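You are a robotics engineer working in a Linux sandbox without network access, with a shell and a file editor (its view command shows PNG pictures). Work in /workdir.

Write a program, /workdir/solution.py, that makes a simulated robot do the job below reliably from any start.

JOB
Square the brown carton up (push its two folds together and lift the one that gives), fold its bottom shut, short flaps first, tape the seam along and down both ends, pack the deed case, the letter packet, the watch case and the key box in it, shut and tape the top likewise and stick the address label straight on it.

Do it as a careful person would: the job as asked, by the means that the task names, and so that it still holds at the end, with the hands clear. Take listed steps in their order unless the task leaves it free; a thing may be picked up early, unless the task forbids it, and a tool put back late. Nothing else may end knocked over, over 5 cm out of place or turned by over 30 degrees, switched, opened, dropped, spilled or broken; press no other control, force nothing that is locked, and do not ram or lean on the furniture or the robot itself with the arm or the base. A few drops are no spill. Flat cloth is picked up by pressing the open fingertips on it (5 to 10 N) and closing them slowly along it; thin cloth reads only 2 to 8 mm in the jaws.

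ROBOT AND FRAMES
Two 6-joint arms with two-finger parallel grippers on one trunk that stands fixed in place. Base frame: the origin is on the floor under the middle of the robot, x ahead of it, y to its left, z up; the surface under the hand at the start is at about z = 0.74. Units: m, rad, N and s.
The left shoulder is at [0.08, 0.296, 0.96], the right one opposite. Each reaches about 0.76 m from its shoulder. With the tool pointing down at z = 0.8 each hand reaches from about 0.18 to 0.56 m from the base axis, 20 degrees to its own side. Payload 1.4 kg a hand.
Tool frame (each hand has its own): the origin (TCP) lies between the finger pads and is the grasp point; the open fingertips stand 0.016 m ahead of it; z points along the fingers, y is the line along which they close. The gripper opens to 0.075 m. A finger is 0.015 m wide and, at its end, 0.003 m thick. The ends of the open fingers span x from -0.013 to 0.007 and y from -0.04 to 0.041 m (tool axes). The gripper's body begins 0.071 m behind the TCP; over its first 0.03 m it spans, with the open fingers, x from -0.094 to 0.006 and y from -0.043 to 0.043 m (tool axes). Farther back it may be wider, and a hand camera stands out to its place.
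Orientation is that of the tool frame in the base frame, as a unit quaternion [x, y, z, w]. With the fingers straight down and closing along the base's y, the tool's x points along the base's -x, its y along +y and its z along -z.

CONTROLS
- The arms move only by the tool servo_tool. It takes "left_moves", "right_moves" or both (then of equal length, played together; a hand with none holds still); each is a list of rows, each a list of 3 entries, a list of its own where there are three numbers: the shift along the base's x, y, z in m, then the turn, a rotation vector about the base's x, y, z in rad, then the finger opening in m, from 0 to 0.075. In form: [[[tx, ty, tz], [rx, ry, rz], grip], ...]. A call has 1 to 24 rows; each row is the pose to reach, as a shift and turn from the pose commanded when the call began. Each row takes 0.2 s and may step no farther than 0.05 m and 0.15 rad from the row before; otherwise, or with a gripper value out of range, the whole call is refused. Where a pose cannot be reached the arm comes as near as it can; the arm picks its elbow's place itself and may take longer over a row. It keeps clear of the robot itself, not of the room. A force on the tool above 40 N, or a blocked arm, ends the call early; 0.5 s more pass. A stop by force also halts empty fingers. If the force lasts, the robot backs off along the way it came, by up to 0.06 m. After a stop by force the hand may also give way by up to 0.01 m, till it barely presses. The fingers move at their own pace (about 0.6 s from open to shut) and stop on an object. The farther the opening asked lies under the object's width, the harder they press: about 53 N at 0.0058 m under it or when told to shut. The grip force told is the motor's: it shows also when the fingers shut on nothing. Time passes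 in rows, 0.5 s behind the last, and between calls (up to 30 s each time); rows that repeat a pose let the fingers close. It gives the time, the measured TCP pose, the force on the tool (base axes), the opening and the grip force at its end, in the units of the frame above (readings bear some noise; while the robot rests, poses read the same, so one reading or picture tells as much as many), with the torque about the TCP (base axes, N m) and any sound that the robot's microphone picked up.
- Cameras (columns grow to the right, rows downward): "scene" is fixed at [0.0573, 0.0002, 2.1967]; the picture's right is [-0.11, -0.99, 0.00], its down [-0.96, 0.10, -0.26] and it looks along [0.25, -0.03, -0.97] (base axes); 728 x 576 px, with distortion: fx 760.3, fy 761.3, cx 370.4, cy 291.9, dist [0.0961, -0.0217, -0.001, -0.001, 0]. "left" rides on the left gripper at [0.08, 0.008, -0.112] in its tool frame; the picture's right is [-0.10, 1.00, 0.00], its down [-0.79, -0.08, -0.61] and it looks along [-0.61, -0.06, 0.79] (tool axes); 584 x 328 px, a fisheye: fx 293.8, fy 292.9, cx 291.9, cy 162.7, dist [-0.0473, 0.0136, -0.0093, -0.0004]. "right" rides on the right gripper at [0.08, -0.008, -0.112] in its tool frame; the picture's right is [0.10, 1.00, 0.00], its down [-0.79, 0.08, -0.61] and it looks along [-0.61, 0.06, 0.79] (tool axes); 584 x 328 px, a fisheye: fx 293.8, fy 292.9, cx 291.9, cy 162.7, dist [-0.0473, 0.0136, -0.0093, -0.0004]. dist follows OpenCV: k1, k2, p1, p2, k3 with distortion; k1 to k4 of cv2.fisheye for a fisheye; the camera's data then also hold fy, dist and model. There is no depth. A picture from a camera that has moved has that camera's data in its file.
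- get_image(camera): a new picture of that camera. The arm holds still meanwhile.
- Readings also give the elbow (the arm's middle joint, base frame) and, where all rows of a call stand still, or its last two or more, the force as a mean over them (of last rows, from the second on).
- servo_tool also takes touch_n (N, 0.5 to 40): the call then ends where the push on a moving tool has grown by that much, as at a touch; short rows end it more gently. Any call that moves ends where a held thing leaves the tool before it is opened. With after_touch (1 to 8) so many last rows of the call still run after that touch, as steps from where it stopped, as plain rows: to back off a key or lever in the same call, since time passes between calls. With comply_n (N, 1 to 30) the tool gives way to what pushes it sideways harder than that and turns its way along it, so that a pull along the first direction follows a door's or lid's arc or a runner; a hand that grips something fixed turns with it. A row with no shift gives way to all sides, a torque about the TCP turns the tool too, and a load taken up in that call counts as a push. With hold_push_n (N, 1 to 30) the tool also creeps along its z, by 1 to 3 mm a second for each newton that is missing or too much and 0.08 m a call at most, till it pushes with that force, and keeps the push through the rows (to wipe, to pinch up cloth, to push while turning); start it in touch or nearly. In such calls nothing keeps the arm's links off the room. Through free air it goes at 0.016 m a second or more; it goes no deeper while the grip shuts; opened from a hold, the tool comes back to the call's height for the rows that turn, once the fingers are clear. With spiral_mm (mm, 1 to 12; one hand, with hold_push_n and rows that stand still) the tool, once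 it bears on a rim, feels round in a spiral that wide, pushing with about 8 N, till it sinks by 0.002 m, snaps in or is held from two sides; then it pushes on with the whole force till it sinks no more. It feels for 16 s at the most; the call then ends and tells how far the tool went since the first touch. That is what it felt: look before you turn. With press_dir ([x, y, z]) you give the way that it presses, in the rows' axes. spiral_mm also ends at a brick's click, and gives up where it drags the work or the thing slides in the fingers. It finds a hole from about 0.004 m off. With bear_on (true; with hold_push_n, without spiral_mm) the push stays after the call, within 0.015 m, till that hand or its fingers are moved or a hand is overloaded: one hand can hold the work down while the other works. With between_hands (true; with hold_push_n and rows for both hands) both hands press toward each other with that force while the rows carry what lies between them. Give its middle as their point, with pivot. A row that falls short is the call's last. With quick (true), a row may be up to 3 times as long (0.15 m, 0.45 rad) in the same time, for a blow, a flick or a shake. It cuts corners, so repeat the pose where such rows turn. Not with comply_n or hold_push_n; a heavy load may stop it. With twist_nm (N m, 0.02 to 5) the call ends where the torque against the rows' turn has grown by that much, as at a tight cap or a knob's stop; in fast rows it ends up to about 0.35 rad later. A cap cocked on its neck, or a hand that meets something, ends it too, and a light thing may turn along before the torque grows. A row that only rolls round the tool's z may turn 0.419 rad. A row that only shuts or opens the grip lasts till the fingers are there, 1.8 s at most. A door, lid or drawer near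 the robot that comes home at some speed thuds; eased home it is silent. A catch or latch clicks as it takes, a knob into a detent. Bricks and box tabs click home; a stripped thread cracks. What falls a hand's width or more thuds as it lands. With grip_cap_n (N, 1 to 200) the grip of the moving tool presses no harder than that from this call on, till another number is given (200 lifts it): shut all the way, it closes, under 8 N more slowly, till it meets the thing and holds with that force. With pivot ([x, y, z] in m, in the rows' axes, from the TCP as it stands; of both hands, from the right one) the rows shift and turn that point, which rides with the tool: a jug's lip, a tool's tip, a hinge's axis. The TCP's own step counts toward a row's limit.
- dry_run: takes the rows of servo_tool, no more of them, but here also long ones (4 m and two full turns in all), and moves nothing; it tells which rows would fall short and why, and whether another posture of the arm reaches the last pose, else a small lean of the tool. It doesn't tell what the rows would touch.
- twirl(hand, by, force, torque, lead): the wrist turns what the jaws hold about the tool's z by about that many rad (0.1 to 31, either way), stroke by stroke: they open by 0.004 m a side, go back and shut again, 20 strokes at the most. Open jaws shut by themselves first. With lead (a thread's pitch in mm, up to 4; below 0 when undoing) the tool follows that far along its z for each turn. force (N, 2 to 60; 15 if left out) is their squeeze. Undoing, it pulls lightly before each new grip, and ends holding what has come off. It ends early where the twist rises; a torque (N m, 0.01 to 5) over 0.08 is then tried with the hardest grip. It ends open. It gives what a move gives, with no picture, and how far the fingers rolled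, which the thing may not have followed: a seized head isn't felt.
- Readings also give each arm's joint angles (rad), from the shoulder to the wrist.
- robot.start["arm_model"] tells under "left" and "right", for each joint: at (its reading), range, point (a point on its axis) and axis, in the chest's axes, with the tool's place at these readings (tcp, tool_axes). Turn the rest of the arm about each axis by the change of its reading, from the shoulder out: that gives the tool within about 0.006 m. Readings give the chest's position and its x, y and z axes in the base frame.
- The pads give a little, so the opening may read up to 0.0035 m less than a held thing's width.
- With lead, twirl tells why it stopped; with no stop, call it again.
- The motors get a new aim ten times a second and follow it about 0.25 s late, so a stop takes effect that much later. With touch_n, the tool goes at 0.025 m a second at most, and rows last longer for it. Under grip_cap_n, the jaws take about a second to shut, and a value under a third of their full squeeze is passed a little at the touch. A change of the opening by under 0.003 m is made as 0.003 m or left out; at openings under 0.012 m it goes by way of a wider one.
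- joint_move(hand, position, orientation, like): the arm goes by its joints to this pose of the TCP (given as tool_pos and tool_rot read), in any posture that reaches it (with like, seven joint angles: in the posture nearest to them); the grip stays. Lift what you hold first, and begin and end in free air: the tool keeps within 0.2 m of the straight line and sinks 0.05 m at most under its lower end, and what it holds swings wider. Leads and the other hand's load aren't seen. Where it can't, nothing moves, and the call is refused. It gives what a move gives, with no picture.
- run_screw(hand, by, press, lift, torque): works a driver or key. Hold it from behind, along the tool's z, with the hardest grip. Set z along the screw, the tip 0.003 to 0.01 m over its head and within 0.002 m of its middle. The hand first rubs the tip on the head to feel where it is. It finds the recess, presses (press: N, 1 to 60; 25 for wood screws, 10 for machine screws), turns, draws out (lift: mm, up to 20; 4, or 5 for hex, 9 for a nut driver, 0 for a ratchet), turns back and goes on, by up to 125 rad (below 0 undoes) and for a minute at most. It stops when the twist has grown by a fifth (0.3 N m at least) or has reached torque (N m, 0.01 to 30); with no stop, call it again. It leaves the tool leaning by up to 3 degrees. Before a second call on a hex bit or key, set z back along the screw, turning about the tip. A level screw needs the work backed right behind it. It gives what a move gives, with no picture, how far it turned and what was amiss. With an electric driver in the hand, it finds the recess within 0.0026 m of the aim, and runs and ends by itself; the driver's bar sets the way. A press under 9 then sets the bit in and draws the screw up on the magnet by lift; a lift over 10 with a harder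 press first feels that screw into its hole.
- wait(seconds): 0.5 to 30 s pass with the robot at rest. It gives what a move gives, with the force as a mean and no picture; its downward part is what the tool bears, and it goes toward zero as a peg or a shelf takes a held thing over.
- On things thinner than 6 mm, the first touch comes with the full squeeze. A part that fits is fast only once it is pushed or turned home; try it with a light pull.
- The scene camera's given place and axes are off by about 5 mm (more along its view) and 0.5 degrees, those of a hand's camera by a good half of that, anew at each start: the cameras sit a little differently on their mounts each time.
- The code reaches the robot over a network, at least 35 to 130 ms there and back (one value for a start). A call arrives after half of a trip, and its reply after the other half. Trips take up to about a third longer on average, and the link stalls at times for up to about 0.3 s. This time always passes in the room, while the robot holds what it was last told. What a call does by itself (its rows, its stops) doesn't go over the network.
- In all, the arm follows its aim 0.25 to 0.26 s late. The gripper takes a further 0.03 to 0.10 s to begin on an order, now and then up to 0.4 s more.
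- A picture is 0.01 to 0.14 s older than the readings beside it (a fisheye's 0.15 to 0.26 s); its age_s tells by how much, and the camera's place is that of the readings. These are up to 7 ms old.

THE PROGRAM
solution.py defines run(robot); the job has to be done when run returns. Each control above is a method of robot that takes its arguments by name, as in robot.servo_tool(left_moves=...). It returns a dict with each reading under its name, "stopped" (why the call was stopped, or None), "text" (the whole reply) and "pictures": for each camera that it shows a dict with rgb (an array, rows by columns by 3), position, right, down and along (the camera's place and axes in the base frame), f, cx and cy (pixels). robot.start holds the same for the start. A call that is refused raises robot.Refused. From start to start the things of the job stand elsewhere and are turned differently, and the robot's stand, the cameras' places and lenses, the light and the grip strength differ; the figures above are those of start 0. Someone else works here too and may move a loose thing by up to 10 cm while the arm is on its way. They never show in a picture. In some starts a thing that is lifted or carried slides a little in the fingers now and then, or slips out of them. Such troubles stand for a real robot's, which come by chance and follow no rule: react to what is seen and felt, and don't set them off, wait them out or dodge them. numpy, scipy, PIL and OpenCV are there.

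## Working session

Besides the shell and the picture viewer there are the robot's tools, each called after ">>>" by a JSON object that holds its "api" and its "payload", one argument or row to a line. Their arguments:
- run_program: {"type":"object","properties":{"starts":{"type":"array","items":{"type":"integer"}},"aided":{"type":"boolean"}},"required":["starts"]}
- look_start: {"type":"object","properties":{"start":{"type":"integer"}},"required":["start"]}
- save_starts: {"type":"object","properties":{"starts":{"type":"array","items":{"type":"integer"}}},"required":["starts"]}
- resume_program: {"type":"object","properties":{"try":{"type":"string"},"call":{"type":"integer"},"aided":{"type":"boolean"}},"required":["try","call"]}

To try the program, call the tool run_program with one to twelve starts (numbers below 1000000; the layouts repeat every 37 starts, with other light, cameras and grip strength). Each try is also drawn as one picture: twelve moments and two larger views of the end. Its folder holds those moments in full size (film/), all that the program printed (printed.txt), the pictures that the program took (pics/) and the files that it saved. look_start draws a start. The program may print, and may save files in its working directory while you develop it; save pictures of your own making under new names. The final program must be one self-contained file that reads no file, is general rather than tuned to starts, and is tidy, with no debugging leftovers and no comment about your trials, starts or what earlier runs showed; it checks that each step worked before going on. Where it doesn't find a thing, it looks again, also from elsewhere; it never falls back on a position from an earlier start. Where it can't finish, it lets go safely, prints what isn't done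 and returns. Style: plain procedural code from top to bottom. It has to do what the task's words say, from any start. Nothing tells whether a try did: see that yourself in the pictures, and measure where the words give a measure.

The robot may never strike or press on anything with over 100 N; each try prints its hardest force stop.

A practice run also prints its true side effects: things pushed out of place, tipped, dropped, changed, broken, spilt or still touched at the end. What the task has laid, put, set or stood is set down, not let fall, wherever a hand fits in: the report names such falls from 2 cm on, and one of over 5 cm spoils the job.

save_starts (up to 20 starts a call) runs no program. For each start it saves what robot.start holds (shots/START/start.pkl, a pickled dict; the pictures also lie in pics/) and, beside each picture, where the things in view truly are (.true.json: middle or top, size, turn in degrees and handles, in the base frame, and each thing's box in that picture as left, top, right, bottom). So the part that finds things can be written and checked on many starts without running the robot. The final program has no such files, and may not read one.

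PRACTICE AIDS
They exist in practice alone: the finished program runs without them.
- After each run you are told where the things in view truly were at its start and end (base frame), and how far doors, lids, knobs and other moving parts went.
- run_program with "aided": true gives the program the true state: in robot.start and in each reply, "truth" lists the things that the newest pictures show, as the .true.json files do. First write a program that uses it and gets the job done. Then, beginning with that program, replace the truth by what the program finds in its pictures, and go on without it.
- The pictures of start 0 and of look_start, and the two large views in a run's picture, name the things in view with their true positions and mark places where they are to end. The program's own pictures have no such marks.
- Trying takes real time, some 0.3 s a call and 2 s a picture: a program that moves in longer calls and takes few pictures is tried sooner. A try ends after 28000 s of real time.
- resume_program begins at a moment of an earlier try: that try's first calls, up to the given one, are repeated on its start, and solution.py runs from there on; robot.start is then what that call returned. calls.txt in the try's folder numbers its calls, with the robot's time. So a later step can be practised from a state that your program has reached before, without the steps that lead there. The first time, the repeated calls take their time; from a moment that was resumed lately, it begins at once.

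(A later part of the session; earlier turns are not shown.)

>>> {"api": "run_program", "payload": {
  "starts": [218,219,220,221,222,223,224,225,226,227,228,229]
}}

```text
start 218: the program ran to its end; ended at 998 s after 586 calls; force stops 0; side effects: none; picture: runs/175_start218/film.png
truly, at the start (base frame, m): brown carton middle [0.454, -0.038, 0.742], turned -87.0 degrees; deed case middle [0.365, -0.515, 0.758], turned -4.0 degrees; brown carton inside top [0.41, -0.041, 0.823], turned -87.0 degrees; letter packet middle [0.32, 0.181, 0.752], turned -67.0 degrees; watch case middle [0.349, 0.323, 0.756], turned 85.0 degrees; key box middle [0.429, 0.205, 0.753], turned -80.0 degrees; address label middle [0.57, 0.212, 0.815], turned -104.0 degrees; brown carton back bottom flap middle [0.373, -0.203, 0.751], turned to 0.0 degrees (shut 90.0, open 0.0); brown carton front bottom flap middle [0.363, -0.044, 0.742], turned to 0.0 degrees (shut 90.0, open 0.0); brown carton left bottom flap middle [0.365, -0.004, 0.748], turned to 0.0 degrees (shut 90.0, open 0.0); brown carton back wall middle [0.464, -0.198, 0.751], turned to 178.0 degrees (shut 90.0, open 0.0); brown carton left wall middle [0.452, 0.002, 0.748], turned to 2.0 degrees (shut 90.0, open 0.0); label feeder middle [0.596, 0.206, 0.777], turned -104.0 degrees; brown carton back top flap middle [0.555, -0.192, 0.751], turned to 0.0 degrees (shut 90.0, open 0.0); brown carton front top flap middle [0.545, -0.033, 0.742], turned to 0.0 degrees (shut 90.0, open 0.0); brown carton left top flap middle [0.539, 0.007, 0.748], turned to 0.0 degrees (shut 90.0, open 0.0)
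truly, at the end (base frame, m): brown carton middle [0.326, 0.004, 0.792], turned 88.0 degrees; key box middle [0.444, -0.005, 0.796], turned 88.0 degrees; address label middle [0.57, 0.212, 0.815], turned -104.0 degrees
truly, parts that move: brown carton back bottom flap turns from 90 (shut) to 0 (open) degrees: 0 at the start, -2.8 to 90.3 on the way, 90 at the end; brown carton front bottom flap turns from 90 (shut) to 0 (open) degrees: 0 at the start, -0.5 to 90.3 on the way, 90 at the end; brown carton left bottom flap turns from 90 (shut) to 0 (open) degrees: 0 at the start, -10.8 to 97.7 on the way, 89.7 at the end; brown carton back wall turns from 90 (shut) to 0 (open) degrees: 178 at the start, 87.7 to 178 on the way, 91.9 at the end; brown carton left wall turns from 90 (shut) to 0 (open) degrees: 2 at the start, 2 to 92.3 on the way, 88.1 at the end; brown carton back top flap turns from 90 (shut) to 0 (open) degrees: 0 at the start, -1.1 to 90.3 on the way, 90.3 at the end; brown carton front top flap turns from 90 (shut) to 0 (open) degrees: 0 at the start, -5.2 to 90.3 on the way, 90.3 at the end; brown carton left top flap turns from 90 (shut) to 0 (open) degrees: 0 at the start, -0.8 to 172 on the way, 100.3 at the end
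At 147 s: trying again, because a thing has slipped out of the left hand.
At 893 s: trying again, because a thing has slipped out of the right hand.
At 909 s: trying again, because the gun lies out of reach.
At 924 s: trying again, because the gun lies out of reach.
At 940 s: trying again, because the gun lies out of reach.
At 955 s: trying again, because the gun lies out of reach.
At 971 s: trying again, because the gun lies out of reach.
Stopped because the gun lies out of reach. Not done: tape the top, stick the label on, put the tape gun back.

start 219: the program ran to its end; ended at 1140 s after 635 calls; force stops 0; side effects: none; picture: runs/175_start219/film.png
truly, at the start (base frame, m): deed case middle [0.542, -0.434, 0.758], turned 176.0 degrees; brown carton inside top [0.43, 0.09, 0.823], turned -90.0 degrees; letter packet middle [0.37, 0.304, 0.752], turned -16.0 degrees; watch case middle [0.486, 0.479, 0.756], turned -139.0 degrees; key box middle [0.658, 0.178, 0.753], turned -114.0 degrees; address label middle [0.59, 0.33, 0.815], turned -90.0 degrees; brown carton back bottom flap middle [0.384, -0.07, 0.751], turned to 0.0 degrees (shut 90.0, open 0.0); brown carton front bottom flap middle [0.384, 0.09, 0.742], turned to 0.0 degrees (shut 90.0, open 0.0); brown carton left bottom flap middle [0.388, 0.13, 0.748], turned to 0.0 degrees (shut 90.0, open 0.0); brown carton back wall middle [0.475, -0.07, 0.751], turned to 178.0 degrees (shut 90.0, open 0.0); brown carton left wall middle [0.475, 0.13, 0.748], turned to 2.0 degrees (shut 90.0, open 0.0); brown carton back top flap middle [0.566, -0.07, 0.751], turned to 0.0 degrees (shut 90.0, open 0.0); brown carton left top flap middle [0.562, 0.13, 0.748], turned to 0.0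 degrees (shut 90.0, open 0.0); brown carton front top flap middle [0.566, 0.09, 0.742], turned to 0.0 degrees (shut 90.0, open 0.0); label feeder middle [0.616, 0.33, 0.777], turned -90.0 degrees; red tape gun middle [0.504, -0.298, 0.769], turned 5.0 degrees
truly, at the end (base frame, m): brown carton middle [0.486, 0.001, 0.792], turned -92.0 degrees; address label middle [0.442, 0.004, 0.845], turned 180.0 degrees
truly, parts that move: brown carton back bottom flap turns from 90 (shut) to 0 (open) degrees: 0 at the start, -4.2 to 90.4 on the way, 90 at the end; brown carton front bottom flap turns from 90 (shut) to 0 (open) degrees: 0 at the start, -0.7 to 90.3 on the way, 90 at the end; brown carton left bottom flap turns from 90 (shut) to 0 (open) degrees: 0 at the start, -10.6 to 95.6 on the way, 89.7 at the end; brown carton back wall turns from 90 (shut) to 0 (open) degrees: 178 at the start, 87.7 to 178 on the way, 91.8 at the end; brown carton left wall turns from 90 (shut) to 0 (open) degrees: 2 at the start, 2 to 92.3 on the way, 88.2 at the end; brown carton back top flap turns from 90 (shut) to 0 (open) degrees: 0 at the start, -1.6 to 90.4 on the way, 90.2 at the end; brown carton left top flap turns from 90 (shut) to 0 (open) degrees: 0 at the start, -0.9 to 172 on the way, 99.8 at the end; brown carton front top flap turns from 90 (shut) to 0 (open) degrees: 0 at the start, -2.9 to 90.3 on the way, 90.3 at the end
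At 673 s: trying again, because the watch case is not rightly between the fingers.
The carton is packed, taped and labelled.

start 220: the program ran to its end; ended at 1507 s after 842 calls; force stops 1, the hardest at 40 N; side effects: none; picture: runs/175_start220/film.png
truly, at the start (base frame, m): brown carton middle [0.425, -0.01, 0.742], turned -90.0 degrees; deed case middle [0.458, -0.566, 0.758], turned 143.0 degrees; brown carton inside top [0.38, -0.01, 0.823], turned -90.0 degrees; letter packet middle [0.309, 0.277, 0.752], turned -116.0 degrees; watch case middle [0.428, 0.403, 0.756], turned -21.0 degrees; key box middle [0.417, 0.224, 0.753], turned -23.0 degrees; address label middle [0.54, 0.23, 0.815], turned -90.0 degrees; brown carton back bottom flap middle [0.334, -0.17, 0.751], turned to 0.0 degrees (shut 90.0, open 0.0); brown carton back wall middle [0.425, -0.17, 0.751], turned to 178.0 degrees (shut 90.0, open 0.0); brown carton front bottom flap middle [0.334, -0.01, 0.742], turned to 0.0 degrees (shut 90.0, open 0.0); brown carton left bottom flap middle [0.338, 0.03, 0.748], turned to 0.0 degrees (shut 90.0, open 0.0); brown carton left wall middle [0.425, 0.03, 0.748], turned to 2.0 degrees (shut 90.0, open 0.0); brown carton back top flap middle [0.516, -0.17, 0.751], turned to 0.0 degrees (shut 90.0, open 0.0); label feeder middle [0.566, 0.23, 0.777], turned -90.0 degrees; brown carton front top flap middle [0.516, -0.01, 0.742], turned to 0.0 degrees (shut 90.0, open 0.0); brown carton left top flap middle [0.512, 0.03, 0.748], turned to 0.0 degrees (shut 90.0, open 0.0)
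truly, at the end (base frame, m): brown carton middle [0.502, -0.039, 0.792], turned -90.0 degrees; address label middle [0.453, -0.044, 0.845], turned -180.0 degrees; red tape gun middle [0.453, -0.4, 0.769], turned 5.0 degrees
truly, parts that move: brown carton back bottom flap turns from 90 (shut) to 0 (open) degrees: 0 at the start, -2.9 to 90.3 on the way, 90 at the end; brown carton back wall turns from 90 (shut) to 0 (open) degrees: 178 at the start, 87.7 to 178 on the way, 92.4 at the end; brown carton front bottom flap turns from 90 (shut) to 0 (open) degrees: 0 at the start, -0.5 to 90.3 on the way, 90 at the end; brown carton left bottom flap turns from 90 (shut) to 0 (open) degrees: 0 at the start, -10.8 to 96.4 on the way, 89.7 at the end; brown carton left wall turns from 90 (shut) to 0 (open) degrees: 2 at the start, 2 to 92.3 on the way, 87.6 at the end; brown carton back top flap turns from 90 (shut) to 0 (open) degrees: 0 at the start, -1.3 to 90.3 on the way, 90.3 at the end; brown carton front top flap turns from 90 (shut) to 0 (open) degrees: 0 at the start, -2.9 to 90.3 on the way, 90.3 at the end; brown carton left top flap turns from 90 (shut) to 0 (open) degrees: 0 at the start, -1 to 172 on the way, 99.9 at the end
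At 360 s: trying again, because a thing has slipped out of the right hand.
At 528 s: trying again, because the gun does not lie where it was put.
At 610 s: trying again, because the gun is gone.
At 946 s: trying again, because stopped in row 4 (left hand): the force on the tool passed its limit at 40 N (the readings are from after the stop); the commanded pose is now the measured one.
At 1206 s: trying again, because a thing has slipped out of the right hand.
At 1362 s: trying again, because a thing has slipped out of the right hand.
The carton is packed, taped and labelled.

start 221: the program ran to its end; ended at 1073 s after 605 calls; force stops 0; side effects: none; picture: runs/175_start221/film.png
truly, at the start (base frame, m): brown carton middle [0.434, 0.166, 0.742], turned -100.0 degrees; deed case middle [0.474, -0.37, 0.758], turned -39.0 degrees; brown carton inside top [0.39, 0.174, 0.823], turned -100.0 degrees; letter packet middle [0.293, 0.429, 0.752], turned -104.0 degrees; watch case middle [0.303, 0.592, 0.756], turned 78.0 degrees; key box middle [0.4, 0.414, 0.753], turned -67.0 degrees; address label middle [0.579, 0.429, 0.815], turned -61.0 degrees; brown carton back bottom flap middle [0.315, 0.025, 0.751], turned to 0.0 degrees (shut 90.0, open 0.0); brown carton back wall middle [0.405, 0.009, 0.751], turned to 178.0 degrees (shut 90.0, open 0.0); brown carton front bottom flap middle [0.344, 0.183, 0.742], turned to 0.0 degrees (shut 90.0, open 0.0); brown carton left bottom flap middle [0.355, 0.221, 0.748], turned to 0.0 degrees (shut 90.0, open 0.0); brown carton back top flap middle [0.495, -0.008, 0.751], turned to 0.0 degrees (shut 90.0, open 0.0); brown carton left wall middle [0.441, 0.206, 0.748], turned to 2.0 degrees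 (shut 90.0, open 0.0); brown carton front top flap middle [0.524, 0.15, 0.742], turned to 0.0 degrees (shut 90.0, open 0.0); brown carton left top flap middle [0.527, 0.19, 0.748], turned to 0.0 degrees (shut 90.0, open 0.0); red tape gun middle [0.508, -0.207, 0.769], turned -5.0 degrees
truly, at the end (base frame, m): brown carton middle [0.485, 0.004, 0.792], turned -89.0 degrees; address label middle [0.44, 0.001, 0.845], turned 179.0 degrees
truly, parts that move: brown carton back bottom flap turns from 90 (shut) to 0 (open) degrees: 0 at the start, -2.9 to 90.3 on the way, 90 at the end; brown carton back wall turns from 90 (shut) to 0 (open) degrees: 178 at the start, 87.7 to 178 on the way, 92.4 at the end; brown carton front bottom flap turns from 90 (shut) to 0 (open) degrees: 0 at the start, -0.4 to 90.3 on the way, 90.2 at the end; brown carton left bottom flap turns from 90 (shut) to 0 (open) degrees: 0 at the start, -11 to 98.8 on the way, 89.7 at the end; brown carton back top flap turns from 90 (shut) to 0 (open) degrees: 0 at the start, -1.4 to 90.3 on the way, 90.2 at the end; brown carton left wall turns from 90 (shut) to 0 (open) degrees: 2 at the start, 2 to 92.3 on the way, 87.6 at the end; brown carton front top flap turns from 90 (shut) to 0 (open) degrees: 0 at the start, -1.4 to 90.3 on the way, 90.3 at the end; brown carton left top flap turns from 90 (shut) to 0 (open) degrees: 0 at the start, -1 to 172 on the way, 100.5 at the end
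The carton is packed, taped and labelled.

start 222: the program ran to its end; ended at 1044 s after 584 calls; force stops 0; side effects: none; picture: runs/175_start222/film.png
truly, at the start (base frame, m): brown carton middle [0.411, 0.104, 0.742], turned -74.0 degrees; deed case middle [0.387, -0.517, 0.758], turned -169.0 degrees; brown carton inside top [0.368, 0.091, 0.823], turned -74.0 degrees; letter packet middle [0.272, 0.271, 0.752], turned -82.0 degrees; watch case middle [0.51, 0.415, 0.756], turned 96.0 degrees; key box middle [0.396, 0.359, 0.753], turned 18.0 degrees; address label middle [0.615, 0.321, 0.815], turned -112.0 degrees; brown carton back bottom flap middle [0.367, -0.075, 0.751], turned to 0.0 degrees (shut 90.0, open 0.0); brown carton left bottom flap middle [0.315, 0.118, 0.748], turned to 0.0 degrees (shut 90.0, open 0.0); brown carton left wall middle [0.4, 0.142, 0.748], turned to 2.0 degrees (shut 90.0, open 0.0); brown carton front bottom flap middle [0.323, 0.079, 0.742], turned to 0.0 degrees (shut 90.0, open 0.0); brown carton back wall middle [0.454, -0.05, 0.751], turned to 178.0 degrees (shut 90.0, open 0.0); brown carton left top flap middle [0.484, 0.166, 0.748], turned to 0.0 degrees (shut 90.0, open 0.0); brown carton front top flap middle [0.498, 0.129, 0.742], turned to 0.0 degrees (shut 90.0, open 0.0); brown carton back top flap middle [0.542, -0.025, 0.751], turned to 0.0 degrees (shut 90.0, open 0.0); red tape gun middle [0.458, -0.268, 0.769], turned 2.0 degrees
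truly, at the end (base frame, m): brown carton middle [0.486, 0.007, 0.792], turned -90.0 degrees; address label middle [0.426, -0.004, 0.845], turned 179.0 degrees
truly, parts that move: brown carton back bottom flap turns from 90 (shut) to 0 (open) degrees: 0 at the start, -2.9 to 90.3 on the way, 90 at the end; brown carton left bottom flap turns from 90 (shut) to 0 (open) degrees: 0 at the start, -10.9 to 97.6 on the way, 89.7 at the end; brown carton left wall turns from 90 (shut) to 0 (open) degrees: 2 at the start, 2 to 92.4 on the way, 88.4 at the end; brown carton front bottom flap turns from 90 (shut) to 0 (open) degrees: 0 at the start, -0.5 to 90.3 on the way, 90 at the end; brown carton back wall turns from 90 (shut) to 0 (open) degrees: 178 at the start, 87.6 to 178 on the way, 91.6 at the end; brown carton left top flap turns from 90 (shut) to 0 (open) degrees: 0 at the start, -0.9 to 172 on the way, 100.2 at the end; brown carton front top flap turns from 90 (shut) to 0 (open) degrees: 0 at the start, -1.8 to 90.3 on the way, 90.3 at the end; brown carton back top flap turns from 90 (shut) to 0 (open) degrees: 0 at the start, -0.6 to 90.3 on the way, 90.2 at the end
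The carton is packed, taped and labelled.

start 223: the program ran to its end; ended at 1165 s after 682 calls; force stops 0; side effects: none; picture: runs/175_start223/film.png
truly, at the start (base frame, m): deed case middle [0.572, -0.413, 0.758], turned 164.0 degrees; brown carton inside top [0.399, 0.086, 0.823], turned -102.0 degrees; letter packet middle [0.361, 0.34, 0.752], turned -49.0 degrees; watch case middle [0.501, 0.424, 0.756], turned 109.0 degrees; key box middle [0.5, 0.28, 0.753], turned 133.0 degrees; address label middle [0.632, 0.278, 0.815], turned -115.0 degrees; brown carton back bottom flap middle [0.32, -0.06, 0.751], turned to 0.0 degrees (shut 90.0, open 0.0); brown carton back wall middle [0.409, -0.079, 0.751], turned to 178.0 degrees (shut 90.0, open 0.0); brown carton front bottom flap middle [0.354, 0.096, 0.742], turned to 0.0 degrees (shut 90.0, open 0.0); brown carton left bottom flap middle [0.366, 0.135, 0.748], turned to 0.0 degrees (shut 90.0, open 0.0); brown carton left wall middle [0.452, 0.116, 0.748], turned to 2.0 degrees (shut 90.0, open 0.0); brown carton back top flap middle [0.498, -0.099, 0.751], turned to 0.0 degrees (shut 90.0, open 0.0); brown carton front top flap middle [0.532, 0.058, 0.742], turned to 0.0 degrees (shut 90.0, open 0.0); brown carton left top flap middle [0.537, 0.098, 0.748], turned to 0.0 degrees (shut 90.0, open 0.0); red tape gun middle [0.54, -0.278, 0.769], turned -5.0 degrees; label feeder middle [0.655, 0.267, 0.777], turned -115.0 degrees
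truly, at the end (base frame, m): brown carton middle [0.496, 0.006, 0.792], turned -91.0 degrees; address label middle [0.445, 0.003, 0.845], turned 178.0 degrees
truly, parts that move: brown carton back bottom flap turns from 90 (shut) to 0 (open) degrees: 0 at the start, -3 to 90.3 on the way, 90 at the end; brown carton back wall turns from 90 (shut) to 0 (open) degrees: 178 at the start, 87.3 to 178 on the way, 91.4 at the end; brown carton front bottom flap turns from 90 (shut) to 0 (open) degrees: 0 at the start, -1.5 to 90.3 on the way, 90 at the end; brown carton left bottom flap turns from 90 (shut) to 0 (open) degrees: 0 at the start, -10.6 to 95.4 on the way, 89.7 at the end; brown carton left wall turns from 90 (shut) to 0 (open) degrees: 2 at the start, 2 to 92.7 on the way, 88.6 at the end; brown carton back top flap turns from 90 (shut) to 0 (open) degrees: 0 at the start, -0.9 to 90.3 on the way, 90.2 at the end; brown carton front top flap turns from 90 (shut) to 0 (open) degrees: 0 at the start, -3.1 to 90.3 on the way, 90.3 at the end; brown carton left top flap turns from 90 (shut) to 0 (open) degrees: 0 at the start, -1 to 172 on the way, 99.2 at the end
At 112 s: trying again, because the key box is not rightly between the fingers.
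At 162 s: trying again, because a thing has slipped out of the right hand.
At 185 s: trying again, because a thing has slipped out of the right hand.
At 276 s: trying again, because the left arm fell short.
At 698 s: trying again, because a thing has slipped out of the left hand.
The carton is packed, taped and labelled.

start 224: the program ran to its end; ended at 1286 s after 746 calls; force stops 0; side effects: none; picture: runs/175_start224/film.png
truly, at the start (base frame, m): brown carton middle [0.468, 0.046, 0.742], turned -104.0 degrees; deed case middle [0.571, -0.465, 0.758], turned -89.0 degrees; brown carton inside top [0.425, 0.057, 0.823], turned -104.0 degrees; letter packet middle [0.454, 0.282, 0.752], turned -26.0 degrees; watch case middle [0.384, 0.458, 0.756], turned -155.0 degrees; key box middle [0.695, 0.185, 0.753], turned -110.0 degrees; address label middle [0.596, 0.388, 0.815], turned -121.0 degrees; brown carton back bottom flap middle [0.339, -0.086, 0.751], turned to 0.0 degrees (shut 90.0, open 0.0); brown carton right bottom flap middle [0.333, -0.126, 0.745], turned to -0.0 degrees (shut 90.0, open 0.0); brown carton back wall middle [0.428, -0.109, 0.751], turned to 178.0 degrees (shut 90.0, open 0.0); brown carton front bottom flap middle [0.379, 0.069, 0.742], turned to 0.0 degrees (shut 90.0, open 0.0); brown carton right wall middle [0.418, -0.148, 0.745], turned to 2.0 degrees (shut 90.0, open 0.0); brown carton left bottom flap middle [0.393, 0.107, 0.748], turned to 0.0 degrees (shut 90.0, open 0.0); brown carton left wall middle [0.478, 0.085, 0.748], turned to 2.0 degrees (shut 90.0, open 0.0); brown carton back top flap middle [0.516, -0.132, 0.751], turned to 0.0 degrees (shut 90.0, open 0.0); brown carton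 right top flap middle [0.502, -0.17, 0.745], turned to -0.0 degrees (shut 90.0, open 0.0)
truly, at the end (base frame, m): brown carton middle [0.482, 0.004, 0.792], turned -89.0 degrees; address label middle [0.432, 0.002, 0.845], turned -180.0 degrees
truly, parts that move: brown carton back bottom flap turns from 90 (shut) to 0 (open) degrees: 0 at the start, -2.8 to 90.3 on the way, 90 at the end; brown carton right bottom flap turns from 90 (shut) to 0 (open) degrees: -0 at the start, -0.1 to 172 on the way, 89.7 at the end; brown carton back wall turns from 90 (shut) to 0 (open) degrees: 178 at the start, 87.7 to 178 on the way, 92.2 at the end; brown carton front bottom flap turns from 90 (shut) to 0 (open) degrees: 0 at the start, -0.4 to 90.3 on the way, 90 at the end; brown carton right wall turns from 90 (shut) to 0 (open) degrees: 2 at the start, 2 to 92.3 on the way, 87.8 at the end; brown carton left bottom flap turns from 90 (shut) to 0 (open) degrees: 0 at the start, -10.6 to 96.1 on the way, 89.7 at the end; brown carton left wall turns from 90 (shut) to 0 (open) degrees: 2 at the start, 2 to 92.3 on the way, 87.8 at the end; brown carton back top flap turns from 90 (shut) to 0 (open) degrees: 0 at the start, -1.5 to 90.3 on the way, 90.2 at the end
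At 510 s: trying again, because a thing has slipped out of the right hand.
At 802 s: trying again, because a thing has slipped out of the left hand.
At 848 s: trying again, because a thing has slipped out of the left hand.
The carton is packed, taped and labelled.

start 225: the program ran to its end; ended at 1190 s after 695 calls; force stops 0; side effects: none; picture: runs/175_start225/film.png
truly, at the start (base frame, m): deed case middle [0.533, -0.534, 0.758], turned 45.0 degrees; brown carton inside top [0.43, 0.04, 0.823], turned -90.0 degrees; letter packet middle [0.381, 0.304, 0.752], turned -106.0 degrees; watch case middle [0.468, 0.435, 0.756], turned 66.0 degrees; key box middle [0.654, 0.092, 0.753], turned -161.0 degrees; address label middle [0.59, 0.28, 0.815], turned -90.0 degrees; brown carton left bottom flap middle [0.388, 0.08, 0.748], turned to 0.0 degrees (shut 90.0, open 0.0); brown carton back bottom flap middle [0.384, -0.12, 0.751], turned to 0.0 degrees (shut 90.0, open 0.0); brown carton front bottom flap middle [0.384, 0.04, 0.742], turned to 0.0 degrees (shut 90.0, open 0.0); brown carton left wall middle [0.475, 0.08, 0.748], turned to 2.0 degrees (shut 90.0, open 0.0); brown carton back wall middle [0.475, -0.12, 0.751], turned to 178.0 degrees (shut 90.0, open 0.0); brown carton left top flap middle [0.562, 0.08, 0.748], turned to 0.0 degrees (shut 90.0, open 0.0); label feeder middle [0.616, 0.28, 0.777], turned -90.0 degrees; brown carton front top flap middle [0.566, 0.04, 0.742], turned to 0.0 degrees (shut 90.0, open 0.0); brown carton back top flap middle [0.566, -0.12, 0.751], turned to 0.0 degrees (shut 90.0, open 0.0); red tape gun middle [0.504, -0.348, 0.769], turned 5.0 degrees
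truly, at the end (base frame, m): brown carton middle [0.502, -0.001, 0.792], turned -91.0 degrees; address label middle [0.454, 0.001, 0.845], turned -180.0 degrees
truly, parts that move: brown carton left bottom flap turns from 90 (shut) to 0 (open) degrees: 0 at the start, -10.6 to 97.5 on the way, 89.7 at the end; brown carton back bottom flap turns from 90 (shut) to 0 (open) degrees: 0 at the start, -2.7 to 90.3 on the way, 90 at the end; brown carton front bottom flap turns from 90 (shut) to 0 (open) degrees: 0 at the start, -0.4 to 90.3 on the way, 90 at the end; brown carton left wall turns from 90 (shut) to 0 (open) degrees: 2 at the start, 2 to 92.9 on the way, 88.9 at the end; brown carton back wall turns from 90 (shut) to 0 (open) degrees: 178 at the start, 87.1 to 178 on the way, 91.1 at the end; brown carton left top flap turns from 90 (shut) to 0 (open) degrees: 0 at the start, -0.8 to 172 on the way, 99.6 at the end; brown carton front top flap turns from 90 (shut) to 0 (open) degrees: 0 at the start, -3.8 to 90.3 on the way, 90.3 at the end; brown carton back top flap turns from 90 (shut) to 0 (open) degrees: 0 at the start, -1.3 to 90.4 on the way, 90.3 at the end
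At 284 s: trying again, because a thing has slipped out of the right hand.
At 585 s: trying again, because a thing has slipped out of the right hand.
At 624 s: trying again, because a thing has slipped out of the right hand.
At 727 s: trying again, because a thing has slipped out of the left hand.
The carton is packed, taped and labelled.

start 226: the program ran to its end; ended at 725 s after 419 calls; force stops 1, the hardest at 42 N; side effects: none; picture: runs/175_start226/film.png
truly, at the start (base frame, m): brown carton middle [0.475, 0.04, 0.742], turned -90.0 degrees; deed case middle [0.449, -0.537, 0.758], turned 128.0 degrees; brown carton inside top [0.43, 0.04, 0.823], turned -90.0 degrees; letter packet middle [0.463, 0.424, 0.752], turned -90.0 degrees; watch case middle [0.558, 0.398, 0.756], turned 126.0 degrees; key box middle [0.33, 0.316, 0.753], turned 23.0 degrees; address label middle [0.59, 0.28, 0.815], turned -90.0 degrees; brown carton back bottom flap middle [0.384, -0.12, 0.751], turned to 0.0 degrees (shut 90.0, open 0.0); brown carton front bottom flap middle [0.384, 0.04, 0.742], turned to 0.0 degrees (shut 90.0, open 0.0); brown carton left bottom flap middle [0.388, 0.08, 0.748], turned to 0.0 degrees (shut 90.0, open 0.0); brown carton back wall middle [0.475, -0.12, 0.751], turned to 178.0 degrees (shut 90.0, open 0.0); brown carton left wall middle [0.475, 0.08, 0.748], turned to 2.0 degrees (shut 90.0, open 0.0); brown carton back top flap middle [0.566, -0.12, 0.751], turned to 0.0 degrees (shut 90.0, open 0.0); brown carton front top flap middle [0.566, 0.04, 0.742], turned to 0.0 degrees (shut 90.0, open 0.0); brown carton left top flap middle [0.562, 0.08, 0.748], turned to 0.0 degrees (shut 90.0, open 0.0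)
truly, at the end (base frame, m): brown carton middle [0.318, -0.019, 0.792], turned 89.0 degrees; deed case middle [0.441, 0.009, 0.765], turned -91.0 degrees; letter packet middle [0.37, -0.027, 0.759], turned 90.0 degrees; watch case middle [0.369, -0.027, 0.787], turned -79.0 degrees; key box middle [0.435, -0.019, 0.796], turned -91.0 degrees; address label middle [0.59, 0.28, 0.815], turned -90.0 degrees; red tape gun middle [0.473, -0.508, 0.769], turned 52.0 degrees
truly, parts that move: brown carton back bottom flap turns from 90 (shut) to 0 (open) degrees: 0 at the start, -2.7 to 90.3 on the way, 90.1 at the end; brown carton front bottom flap turns from 90 (shut) to 0 (open) degrees: 0 at the start, -0.4 to 90.3 on the way, 90.1 at the end; brown carton left bottom flap turns from 90 (shut) to 0 (open) degrees: 0 at the start, -11 to 98.6 on the way, 89.8 at the end; brown carton back wall turns from 90 (shut) to 0 (open) degrees: 178 at the start, 87.7 to 178 on the way, 91.5 at the end; brown carton left wall turns from 90 (shut) to 0 (open) degrees: 2 at the start, 2 to 92.3 on the way, 88.5 at the end; brown carton back top flap turns from 90 (shut) to 0 (open) degrees: 0 at the start, 0 to 1.9 on the way, -0 at the end; brown carton front top flap turns from 90 (shut) to 0 (open) degrees: 0 at the start, -3.6 to 2.2 on the way, 0.9 at the end; brown carton left top flap turns from 90 (shut) to 0 (open) degrees: 0 at the start, -1 to 115.3 on the way, 68.5 at the end
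At 558 s: trying again, because the letter packet is not rightly between the fingers.
Stopped because stopped in row 23 (right hand): the force on the tool passed its limit at 42 N (the readings are from after the stop); the commanded pose is now the measured one. Not done: fold the top shut, tape the top, stick the label on, put the tape gun back.

start 227: the program ran to its end; ended at 975 s after 568 calls; force stops 0; side effects: none; picture: runs/175_start227/film.png
truly, at the start (base frame, m): brown carton middle [0.324, 0.049, 0.742], turned -73.0 degrees; deed case middle [0.342, -0.482, 0.758], turned -20.0 degrees; brown carton inside top [0.281, 0.036, 0.823], turned -73.0 degrees; letter packet middle [0.328, 0.337, 0.752], turned 70.0 degrees; watch case middle [0.454, 0.481, 0.756], turned -164.0 degrees; key box middle [0.46, 0.266, 0.753], turned -80.0 degrees; address label middle [0.559, 0.338, 0.815], turned -99.0 degrees; brown carton front bottom flap middle [0.236, 0.023, 0.742], turned to 0.0 degrees (shut 90.0, open 0.0); brown carton back bottom flap middle [0.283, -0.13, 0.751], turned to 0.0 degrees (shut 90.0, open 0.0); brown carton left bottom flap middle [0.228, 0.062, 0.748], turned to 0.0 degrees (shut 90.0, open 0.0); brown carton back wall middle [0.37, -0.104, 0.751], turned to 178.0 degrees (shut 90.0, open 0.0); brown carton left wall middle [0.312, 0.088, 0.748], turned to 2.0 degrees (shut 90.0, open 0.0); brown carton front top flap middle [0.411, 0.076, 0.742], turned to 0.0 degrees (shut 90.0, open 0.0); brown carton left top flap middle [0.396, 0.113, 0.748], turned to 0.0 degrees (shut 90.0, open 0.0); brown carton back top flap middle [0.457, -0.077, 0.751], turned to 0.0 degrees (shut 90.0, open 0.0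); red tape gun middle [0.407, -0.306, 0.769], turned -16.0 degrees
truly, at the end (base frame, m): brown carton middle [0.495, 0.002, 0.792], turned -93.0 degrees; address label middle [0.445, 0.006, 0.845], turned 178.0 degrees; red tape gun middle [0.406, -0.303, 0.769], turned -16.0 degrees
truly, parts that move: brown carton front bottom flap turns from 90 (shut) to 0 (open) degrees: 0 at the start, -0.5 to 90.3 on the way, 90 at the end; brown carton back bottom flap turns from 90 (shut) to 0 (open) degrees: 0 at the start, -2.9 to 90.3 on the way, 90 at the end; brown carton left bottom flap turns from 90 (shut) to 0 (open) degrees: 0 at the start, -11.2 to 94.4 on the way, 89.7 at the end; brown carton back wall turns from 90 (shut) to 0 (open) degrees: 178 at the start, 86.6 to 178 on the way, 91.7 at the end; brown carton left wall turns from 90 (shut) to 0 (open) degrees: 2 at the start, 2 to 93.4 on the way, 88.3 at the end; brown carton front top flap turns from 90 (shut) to 0 (open) degrees: 0 at the start, -3.8 to 90.3 on the way, 90.3 at the end; brown carton left top flap turns from 90 (shut) to 0 (open) degrees: 0 at the start, -1.1 to 172 on the way, 99.9 at the end; brown carton back top flap turns from 90 (shut) to 0 (open) degrees: 0 at the start, -0.9 to 90.3 on the way, 90.2 at the end
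The carton is packed, taped and labelled.

start 228: the program ran to its end; ended at 1061 s after 607 calls; force stops 0; side effects: none; picture: runs/175_start228/film.png
truly, at the start (base frame, m): brown carton middle [0.491, -0.001, 0.742], turned -72.0 degrees; deed case middle [0.507, -0.528, 0.758], turned -158.0 degrees; brown carton inside top [0.448, -0.015, 0.823], turned -72.0 degrees; letter packet middle [0.335, 0.188, 0.752], turned -65.0 degrees; watch case middle [0.513, 0.418, 0.756], turned 107.0 degrees; key box middle [0.456, 0.288, 0.753], turned 99.0 degrees; address label middle [0.63, 0.279, 0.815], turned -112.0 degrees; brown carton front bottom flap middle [0.404, -0.029, 0.742], turned to 0.0 degrees (shut 90.0, open 0.0); brown carton left bottom flap middle [0.395, 0.011, 0.748], turned to 0.0 degrees (shut 90.0, open 0.0); brown carton back bottom flap middle [0.453, -0.181, 0.751], turned to 0.0 degrees (shut 90.0, open 0.0); brown carton left wall middle [0.478, 0.037, 0.748], turned to 2.0 degrees (shut 90.0, open 0.0); brown carton back wall middle [0.54, -0.153, 0.751], turned to 178.0 degrees (shut 90.0, open 0.0); brown carton left top flap middle [0.562, 0.064, 0.748], turned to 0.0 degrees (shut 90.0, open 0.0); brown carton front top flap middle [0.578, 0.027, 0.742], turned to 0.0 degrees (shut 90.0, open 0.0); brown carton back top flap middle [0.626, -0.125, 0.751], turned to 0.0 degrees (shut 90.0, open 0.0); red tape gun middle [0.534, -0.359, 0.769], turned 16.0 degrees
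truly, at the end (base frame, m): brown carton middle [0.489, 0.001, 0.792], turned -92.0 degrees; address label middle [0.441, -0.004, 0.845], turned 177.0 degrees
truly, parts that move: brown carton front bottom flap turns from 90 (shut) to 0 (open) degrees: 0 at the start, -0.5 to 90.3 on the way, 90 at the end; brown carton left bottom flap turns from 90 (shut) to 0 (open) degrees: 0 at the start, -10.4 to 97.8 on the way, 89.7 at the end; brown carton back bottom flap turns from 90 (shut) to 0 (open) degrees: 0 at the start, -3 to 90.3 on the way, 90 at the end; brown carton left wall turns from 90 (shut) to 0 (open) degrees: 2 at the start, 2 to 93.4 on the way, 87.8 at the end; brown carton back wall turns from 90 (shut) to 0 (open) degrees: 178 at the start, 86.6 to 178 on the way, 92.2 at the end; brown carton left top flap turns from 90 (shut) to 0 (open) degrees: 0 at the start, -0.9 to 172 on the way, 100.1 at the end; brown carton front top flap turns from 90 (shut) to 0 (open) degrees: 0 at the start, -3.1 to 90.3 on the way, 90.3 at the end; brown carton back top flap turns from 90 (shut) to 0 (open) degrees: 0 at the start, -0.6 to 90.3 on the way, 90.3 at the end
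The carton is packed, taped and labelled.

start 229: the program ran to its end; ended at 1124 s after 633 calls; force stops 0; side effects: none; picture: runs/175_start229/film.png
truly, at the start (base frame, m): brown carton middle [0.482, 0.15, 0.742], turned -69.0 degrees; deed case middle [0.534, -0.458, 0.758], turned 14.0 degrees; brown carton inside top [0.44, 0.134, 0.823], turned -69.0 degrees; letter packet middle [0.466, 0.372, 0.752], turned 34.0 degrees; watch case middle [0.446, 0.5, 0.756], turned -46.0 degrees; key box middle [0.639, 0.29, 0.753], turned 50.0 degrees; address label middle [0.732, 0.355, 0.815], turned -85.0 degrees; brown carton left bottom flap middle [0.386, 0.156, 0.748], turned to 0.0 degrees (shut 90.0, open 0.0); brown carton left wall middle [0.468, 0.187, 0.748], turned to 2.0 degrees (shut 90.0, open 0.0); brown carton back bottom flap middle [0.453, -0.032, 0.751], turned to 0.0 degrees (shut 90.0, open 0.0); brown carton front bottom flap middle [0.396, 0.118, 0.742], turned to 0.0 degrees (shut 90.0, open 0.0); brown carton right bottom flap middle [0.471, -0.068, 0.745], turned to -0.0 degrees (shut 90.0, open 0.0); brown carton left top flap middle [0.549, 0.218, 0.748], turned to 0.0 degrees (shut 90.0, open 0.0); brown carton front top flap middle [0.567, 0.182, 0.742], turned to 0.0 degrees (shut 90.0, open 0.0); brown carton back wall middle [0.538, 0.0, 0.751], turned to 178.0 degrees (shut 90.0, open 0.0); brown carton right wall middle [0.553, -0.037, 0.745], turned to 2.0 degrees (shut 90.0, open 0.0)
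truly, at the end (base frame, m): brown carton middle [0.491, -0.003, 0.792], turned -95.0 degrees; address label middle [0.448, 0.009, 0.845], turned 176.0 degrees
truly, parts that move: brown carton left bottom flap turns from 90 (shut) to 0 (open) degrees: 0 at the start, -11 to 99.4 on the way, 89.7 at the end; brown carton left wall turns from 90 (shut) to 0 (open) degrees: 2 at the start, 2 to 92.3 on the way, 88.4 at the end; brown carton back bottom flap turns from 90 (shut) to 0 (open) degrees: 0 at the start, -3.2 to 90.3 on the way, 90 at the end; brown carton front bottom flap turns from 90 (shut) to 0 (open) degrees: 0 at the start, -0.4 to 90.3 on the way, 90 at the end; brown carton right bottom flap turns from 90 (shut) to 0 (open) degrees: -0 at the start, -0.6 to 172 on the way, 89.7 at the end; brown carton left top flap turns from 90 (shut) to 0 (open) degrees: 0 at the start, -1 to 172 on the way, 100 at the end; brown carton front top flap turns from 90 (shut) to 0 (open) degrees: 0 at the start, -5.6 to 90.3 on the way, 90.3 at the end; brown carton back wall turns from 90 (shut) to 0 (open) degrees: 178 at the start, 87.7 to 178 on the way, 91.6 at the end
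At 89 s: trying again, because the deed case is not rightly between the fingers.
At 244 s: trying again, because the left arm fell short.
The carton is packed, taped and labelled.
```

```bash
cd /workdir; python3 dev/at.py 175_start218 880 912 3 0.7; cp v/a.png v/a218.png; python3 dev/at.py 175_start226 680 730 3 0.7; awk '$2>=680' runs/175_start226/calls.txt | paste - - - - -; ls runs/175_start226/film; cat dev/src/f_flaps.py
```

```text
138 138
549_scene 902 | 553_right 908 | 555_right 909 | 556_scene 910 | 103 103
428_scene 688 | 429_scene 688 | 430_scene 689 | 433_scene 693 | 394 683.3 s servo_tool	395 688.3 s servo_tool	396 688.4 s get_image	397 688.5 s get_image	398 688.8 s get_image
399 689.8 s servo_tool	400 693.2 s servo_tool	401 693.3 s get_image	402 695.0 s servo_tool	403 696.2 s servo_tool
404 698.1 s servo_tool	405 699.1 s servo_tool	406 700.5 s servo_tool	407 701.9 s servo_tool	408 702.7 s servo_tool
409 703.6 s servo_tool	410 705.0 s servo_tool	411 710.2 s servo_tool	412 712.3 s wait	413 713.6 s servo_tool
414 715.6 s servo_tool	415 716.9 s servo_tool	416 718.9 s servo_tool	417 722.9 s servo_tool	418 723.7 s joint_move
419 724.5 s joint_move				
00_0s.png
01_82s.png
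02_246s.png
03_348s.png
04_391s.png
05_494s.png
06_525s.png
07_569s.png
08_604s.png
09_653s.png
10_689s.png
11_725s.png


# ---------------------------------------------------------------- folding the flaps
# A rim is (middle, axes) of the carton's upper opening: x across it, away from the robot, y along it, z up.
# A flap is named by the direction in which its wall faces.

CARD = 0.0032


def on_flap(hand, rim, side, fold=0.0, lean=0.0, tilt=0.3, opening=CARD, force=0.0, reach=0.05, aside=0.015):
    """The outer finger's tip on the outer face of a flap that is folded in by an angle. The tool leans
    outward across the hinge, and is tilted along it toward its camera's side."""
    camera = -X if side[1] else SIDE[hand] * Y
    along, face = Z * np.cos(fold) - side * np.sin(fold), side * np.cos(fold) + Z * np.sin(fold)
    point = side * [0.08, 0.12, 0] - 0.004 * abs(side[1]) * Z + aside * camera + reach * along + CARD * face
    leaning = rot(lean * np.cross(Z, side))
    axes = leaning @ axes_from(-Z * np.cos(tilt) - camera * np.sin(tilt), camera)
    return tip_pose(rim[0] + rim[1] @ (point - leaning @ side * opening / 2), rim[1] @ axes, rim[1] @ face * -force)


def astride_short_flaps(rim, angle, **options):
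    """Both hands astride the short flaps, when the end walls stand at an angle to the long walls."""
    axes = rim[1] @ yawed(angle - np.pi / 2)
    return {hand: on_flap(hand, (rim[0] + 0.12 * s * (rim[1] - axes)[:, 1], axes), s * Y, **options)
            for hand, s in SIDE.items()}


def on_far_flap(rim, fold, aside=0.093, tilt=1.3):
    """The right jaws round the far long flap, from its end."""
    return on_flap("right", rim, X, fold, -fold, tilt, aside=aside)


def against_near_flap(rim, fold, opening, force=0.0, gap=0.0):
    """The side of the left hand's farther fingertip on the near long flap."""
    pose = on_flap("left", rim, -X, fold, 0.1 + 0.13 * fold, 1.0, -opening, force, 0.062, 0.02)
    return shifted(pose, 0.004 * Z - rim[1] @ X * (gap + 0.005 * np.cos(fold)), pose[2])


def astride_seam(rim, push, above=0.0, back=0.0):
    """The left fingertips on the shut flaps, one on either side of the seam."""
    return tip_pose(rim[0] + rim[1] @ [0, 0.075 + back, above + 0.002], rim[1] @ axes_from(rot(-0.6 * X) @ -Z, Y),
                    rim[1] @ push)


def braced(hand, poses):
    """One hand's poses, while the other hand stays and pushes back as hard."""
    other = other_hand(hand)
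    stay = shifted(ARM[other]["aim"], 0, *ARM[other]["aim"][2:])
    return {hand: poses, other: [shifted(stay, 0, stay[2] * Z - pose[2] * [1, 1, 0]) for pose in poses]}


def lag_of(hand, way=None):
    """How far the point that bears on the work stays behind its aim, in a direction or else in that of its push."""
    aim, true = ARM[hand]["aim"], true_pose(hand)
    return (aim[0] - true[0] + (aim[1] - true[1]) @ ARM[hand]["point"]) @ unit(aim[2] if way is None else way)


def push_flap(hand, pose_at, stages, force):
    """Pushes a flap through stages (fold, opening), harder where the finger lags. Tells the force that it took."""
    for start, end in zip(stages, stages[1:]):
        steps = np.linspace(start, end, 2 + int(10 * (end[0] - start[0])))[1:]
        play(braced(hand, [pose_at(*step, force) for step in steps]), {hand: end[1]})
        while end != stages[-1] and lag_of(hand) > 0.004:
            force += 0.5 + 150 * lag_of(hand)
            if force > 20:
                raise Trouble("a flap does not fold")
            play(braced(hand, [pose_at(*end, force)]))
    return force


def fold_short_flap(hand, rim, end, aside):
    """Bends the flap in between the jaws, opens them and pushes it on with the outer finger."""
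    def pose_at(fold, opening, force):
        return on_flap(hand, rim, SIDE[hand] * Y, fold,
                       np.interp(fold, [0.3, 0.75, 1.57, 2, 3.1], [-0.3, 0, 0.2, 0, -0.25]),
                       np.interp(fold, [0.3, 1.1], [0.3, 0.1]), opening, force + np.interp(fold, [2.5, 3.1], [0, 2]),
                       np.interp(fold, [0.3, 0.6, 1.3, 2.4], [0.05, 0.064, 0.064, 0.042]), aside)

    bending = [on_flap(hand, rim, SIDE[hand] * Y, fold, -fold, aside=aside) for fold in np.linspace(0, 0.3, 4)]
    move({hand: bending}, 0.015)
    push_flap(hand, pose_at, [(0.3, 0.014), (0.6, 0.03), (0.9, 0.04), (end, 0.04)], 4.5)


def fold_short_flaps(rim):
    """The right flap is creased far enough to stay down; the left one is held till the far long flap traps it."""
    move({"left": [on_flap("left", rim, Y, -fold, fold) for fold in (0.1, 0.2)]}, 0.015)
    fold_short_flap("right", rim, 3.15, 0.015)
    pause(2)
    play(braced("right", [on_flap("right", rim, -Y, fold, 0.3 - 0.17 * fold, 0.1, 0.04, 0, 0.045)
                          for fold in np.linspace(3, 0.5, 10)]))
    move({"right": [on_flap("right", rim, -Y, 0, 0.3, 0.3, 0.04, reach=0.1),
                    shifted(on_flap("right", rim, -Y, 0, 0.5, 0.3, 0.04, reach=0.08), -0.08 * Y)],
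          "left": [on_flap("left", rim, Y)]})
    set_opening(["right"], OPEN)
    travel({"right": on_far_flap(rim, 0, 0.145, 1.15)})
    move({"right": [on_far_flap(rim, 0)]}, 0.012)
    pinch(["right"])
    set_opening(["left"], 0.014)
    fold_short_flap("left", rim, 1.65, 0.045)
    play({"right": [on_far_flap(rim, fold) for fold in np.linspace(0, 0.75, 9)]})
    move({"left": [on_flap("left", rim, Y, 1.2, 0.3, 0.1, 0.04, 0, 0.065, 0.045),
                   shifted(on_flap("left", rim, Y, 0, 0.5, 0.2, 0.04, reach=0.07, aside=0.04), 0.08 * Y)]})


def fold_long_flaps(rim):
    """Folds the near flap against the hold on the far one, then that one too. The left hand ends holding both down."""
    folds = [fold for fold in np.arange(0.85, 1.36, 0.05)
             if reach_margin("right", on_far_flap(rim, fold)) > 0.02] or [0.75]
    play({"right": [on_far_flap(rim, fold) for fold in np.linspace(0.75, folds[-1], 6)]})
    set_opening(["left"], 0)
    travel({"left": against_near_flap(rim, 0, 0, gap=0.04)})
    move({"left": [against_near_flap(rim, 0, 0)]}, 0.01)
    ARM["right"]["point"] = TIP + 0.1 * Z
    force = push_flap("left", partial(against_near_flap, rim), [(0, 0), (0.3, 0.013), (0.55, 0.025)], 6)
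    play({"right": [shifted(on_far_flap(rim, fold), 0, ARM["right"]["aim"][2])
                    for fold in np.linspace(folds[-1], 0.7, 6)]})
    force = push_flap("left", partial(against_near_flap, rim), [(0.55, 0.025), (0.9, 0.04), (1.57, OPEN)], force)
    carry_nothing("right")
    pushing = [shifted(pose, 0.004 * Z, pose[2]) for t in np.linspace(0, 1, 12)
               for pose in [on_flap("right", rim, X, 0.5 + 1.07 * t, 0, 1.0, 0.05, force * t, 0.06, 0.05)]]
    move({"right": [on_far_flap(rim, 0.55), pushing[0]]}, 0.01, jaws={"right": 0.05})
    play(braced("right", pushing))
    STATE["holding push"] = -(2 * force + 2) * Z
    move({"left": [shifted(against_near_flap(rim, 1.57, OPEN), up * Z) for up in (0, 0.02)],
          "right": [shifted(pushing[-1], 0, -1.7 * force * Z)]}, 0.01)
    move({"left": [astride_seam(rim, 0 * Z, 0.025)]}, 0.015, jaws={"left": 0.05})
    move({"left": [astride_seam(rim, 0 * Z), astride_seam(rim, -force * Z)]}, 0.01)
    move({"right": [shifted(pushing[-1], by) for by in (0.01 * Z, 0.05 * Z - 0.08 * Y)],
          "left": [astride_seam(rim, STATE["holding push"])]}, 0.01)


def pinch(hands):
    set_opening(hands, 0)
    if not all(0.0012 < opening_of(hand) < 0.008 for hand in hands):
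        raise Trouble("a flap is not between the fingers")


def take_short_flaps(height, angle):
    """Where the walls stand square, the jaws reach farther in, in case a flap leans."""
    rim, wider = top_of(height), 0.025 * (angle > 1.5)
    set_opening(HANDS, min(OPEN, 0.05 + wider))
    travel(astride_short_flaps(rim, angle, reach=0.1, tilt=0.5, opening=wider))
    expect_carton()
    move(together([astride_short_flaps(rim, angle, opening=wider), astride_short_flaps(rim, angle)]), 0.015)
    pinch(HANDS)


def bring_square(height, angle):
    """Takes the carton by its short flaps to the work spot, and its walls a little past square and back."""
    take_short_flaps(height, angle)
    start, end = spot_of("carton"), STATE["work spot"]
    stages = [*np.linspace([*start[:2], wrap(start[2], np.pi), angle], [*end, 1.57 + 0.25 * (1.57 - angle)], 6),
              [*end, 1.57 + 0.08 * (1.57 - angle)]]
    poses = [astride_short_flaps((placed(height * Z, stage), yawed(stage[2])), stage[3]) for stage in stages]
    move(together(poses), 0.01, 0.06)
    note("carton", end, tube(height + 0.08))


def square_up():
    """Opens the carton and stands it up, unless it is seen to stand already, and brings its walls square."""
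    park()
    if THINGS["carton"]["body"][:, 2].max() < 0.2 or not find_carton(open_tube, angles=(0.6, 1.0, 1.4)):
        slide_flat(STATE["opening spot"])
        raise_walls()
        stand_up()
    bring_square(0.182, locate_carton(open_tube, (0.6, 1.0, 1.4)))


def shut(height):
    """Folds the flaps of the carton that is held by the short ones, and keeps the left hand on them."""
    rim = top_of(height - CARD / 2)
    fold_short_flaps(rim)
    fold_long_flaps(rim)


def hold_open_carton():
    bring_square(BOTH_ENDS_SHUT - CARD / 2, locate_carton(tube(ONE_END_SHUT)))


def shut_top():
    persist(hold_open_carton)
    shut(BOTH_ENDS_SHUT)
```

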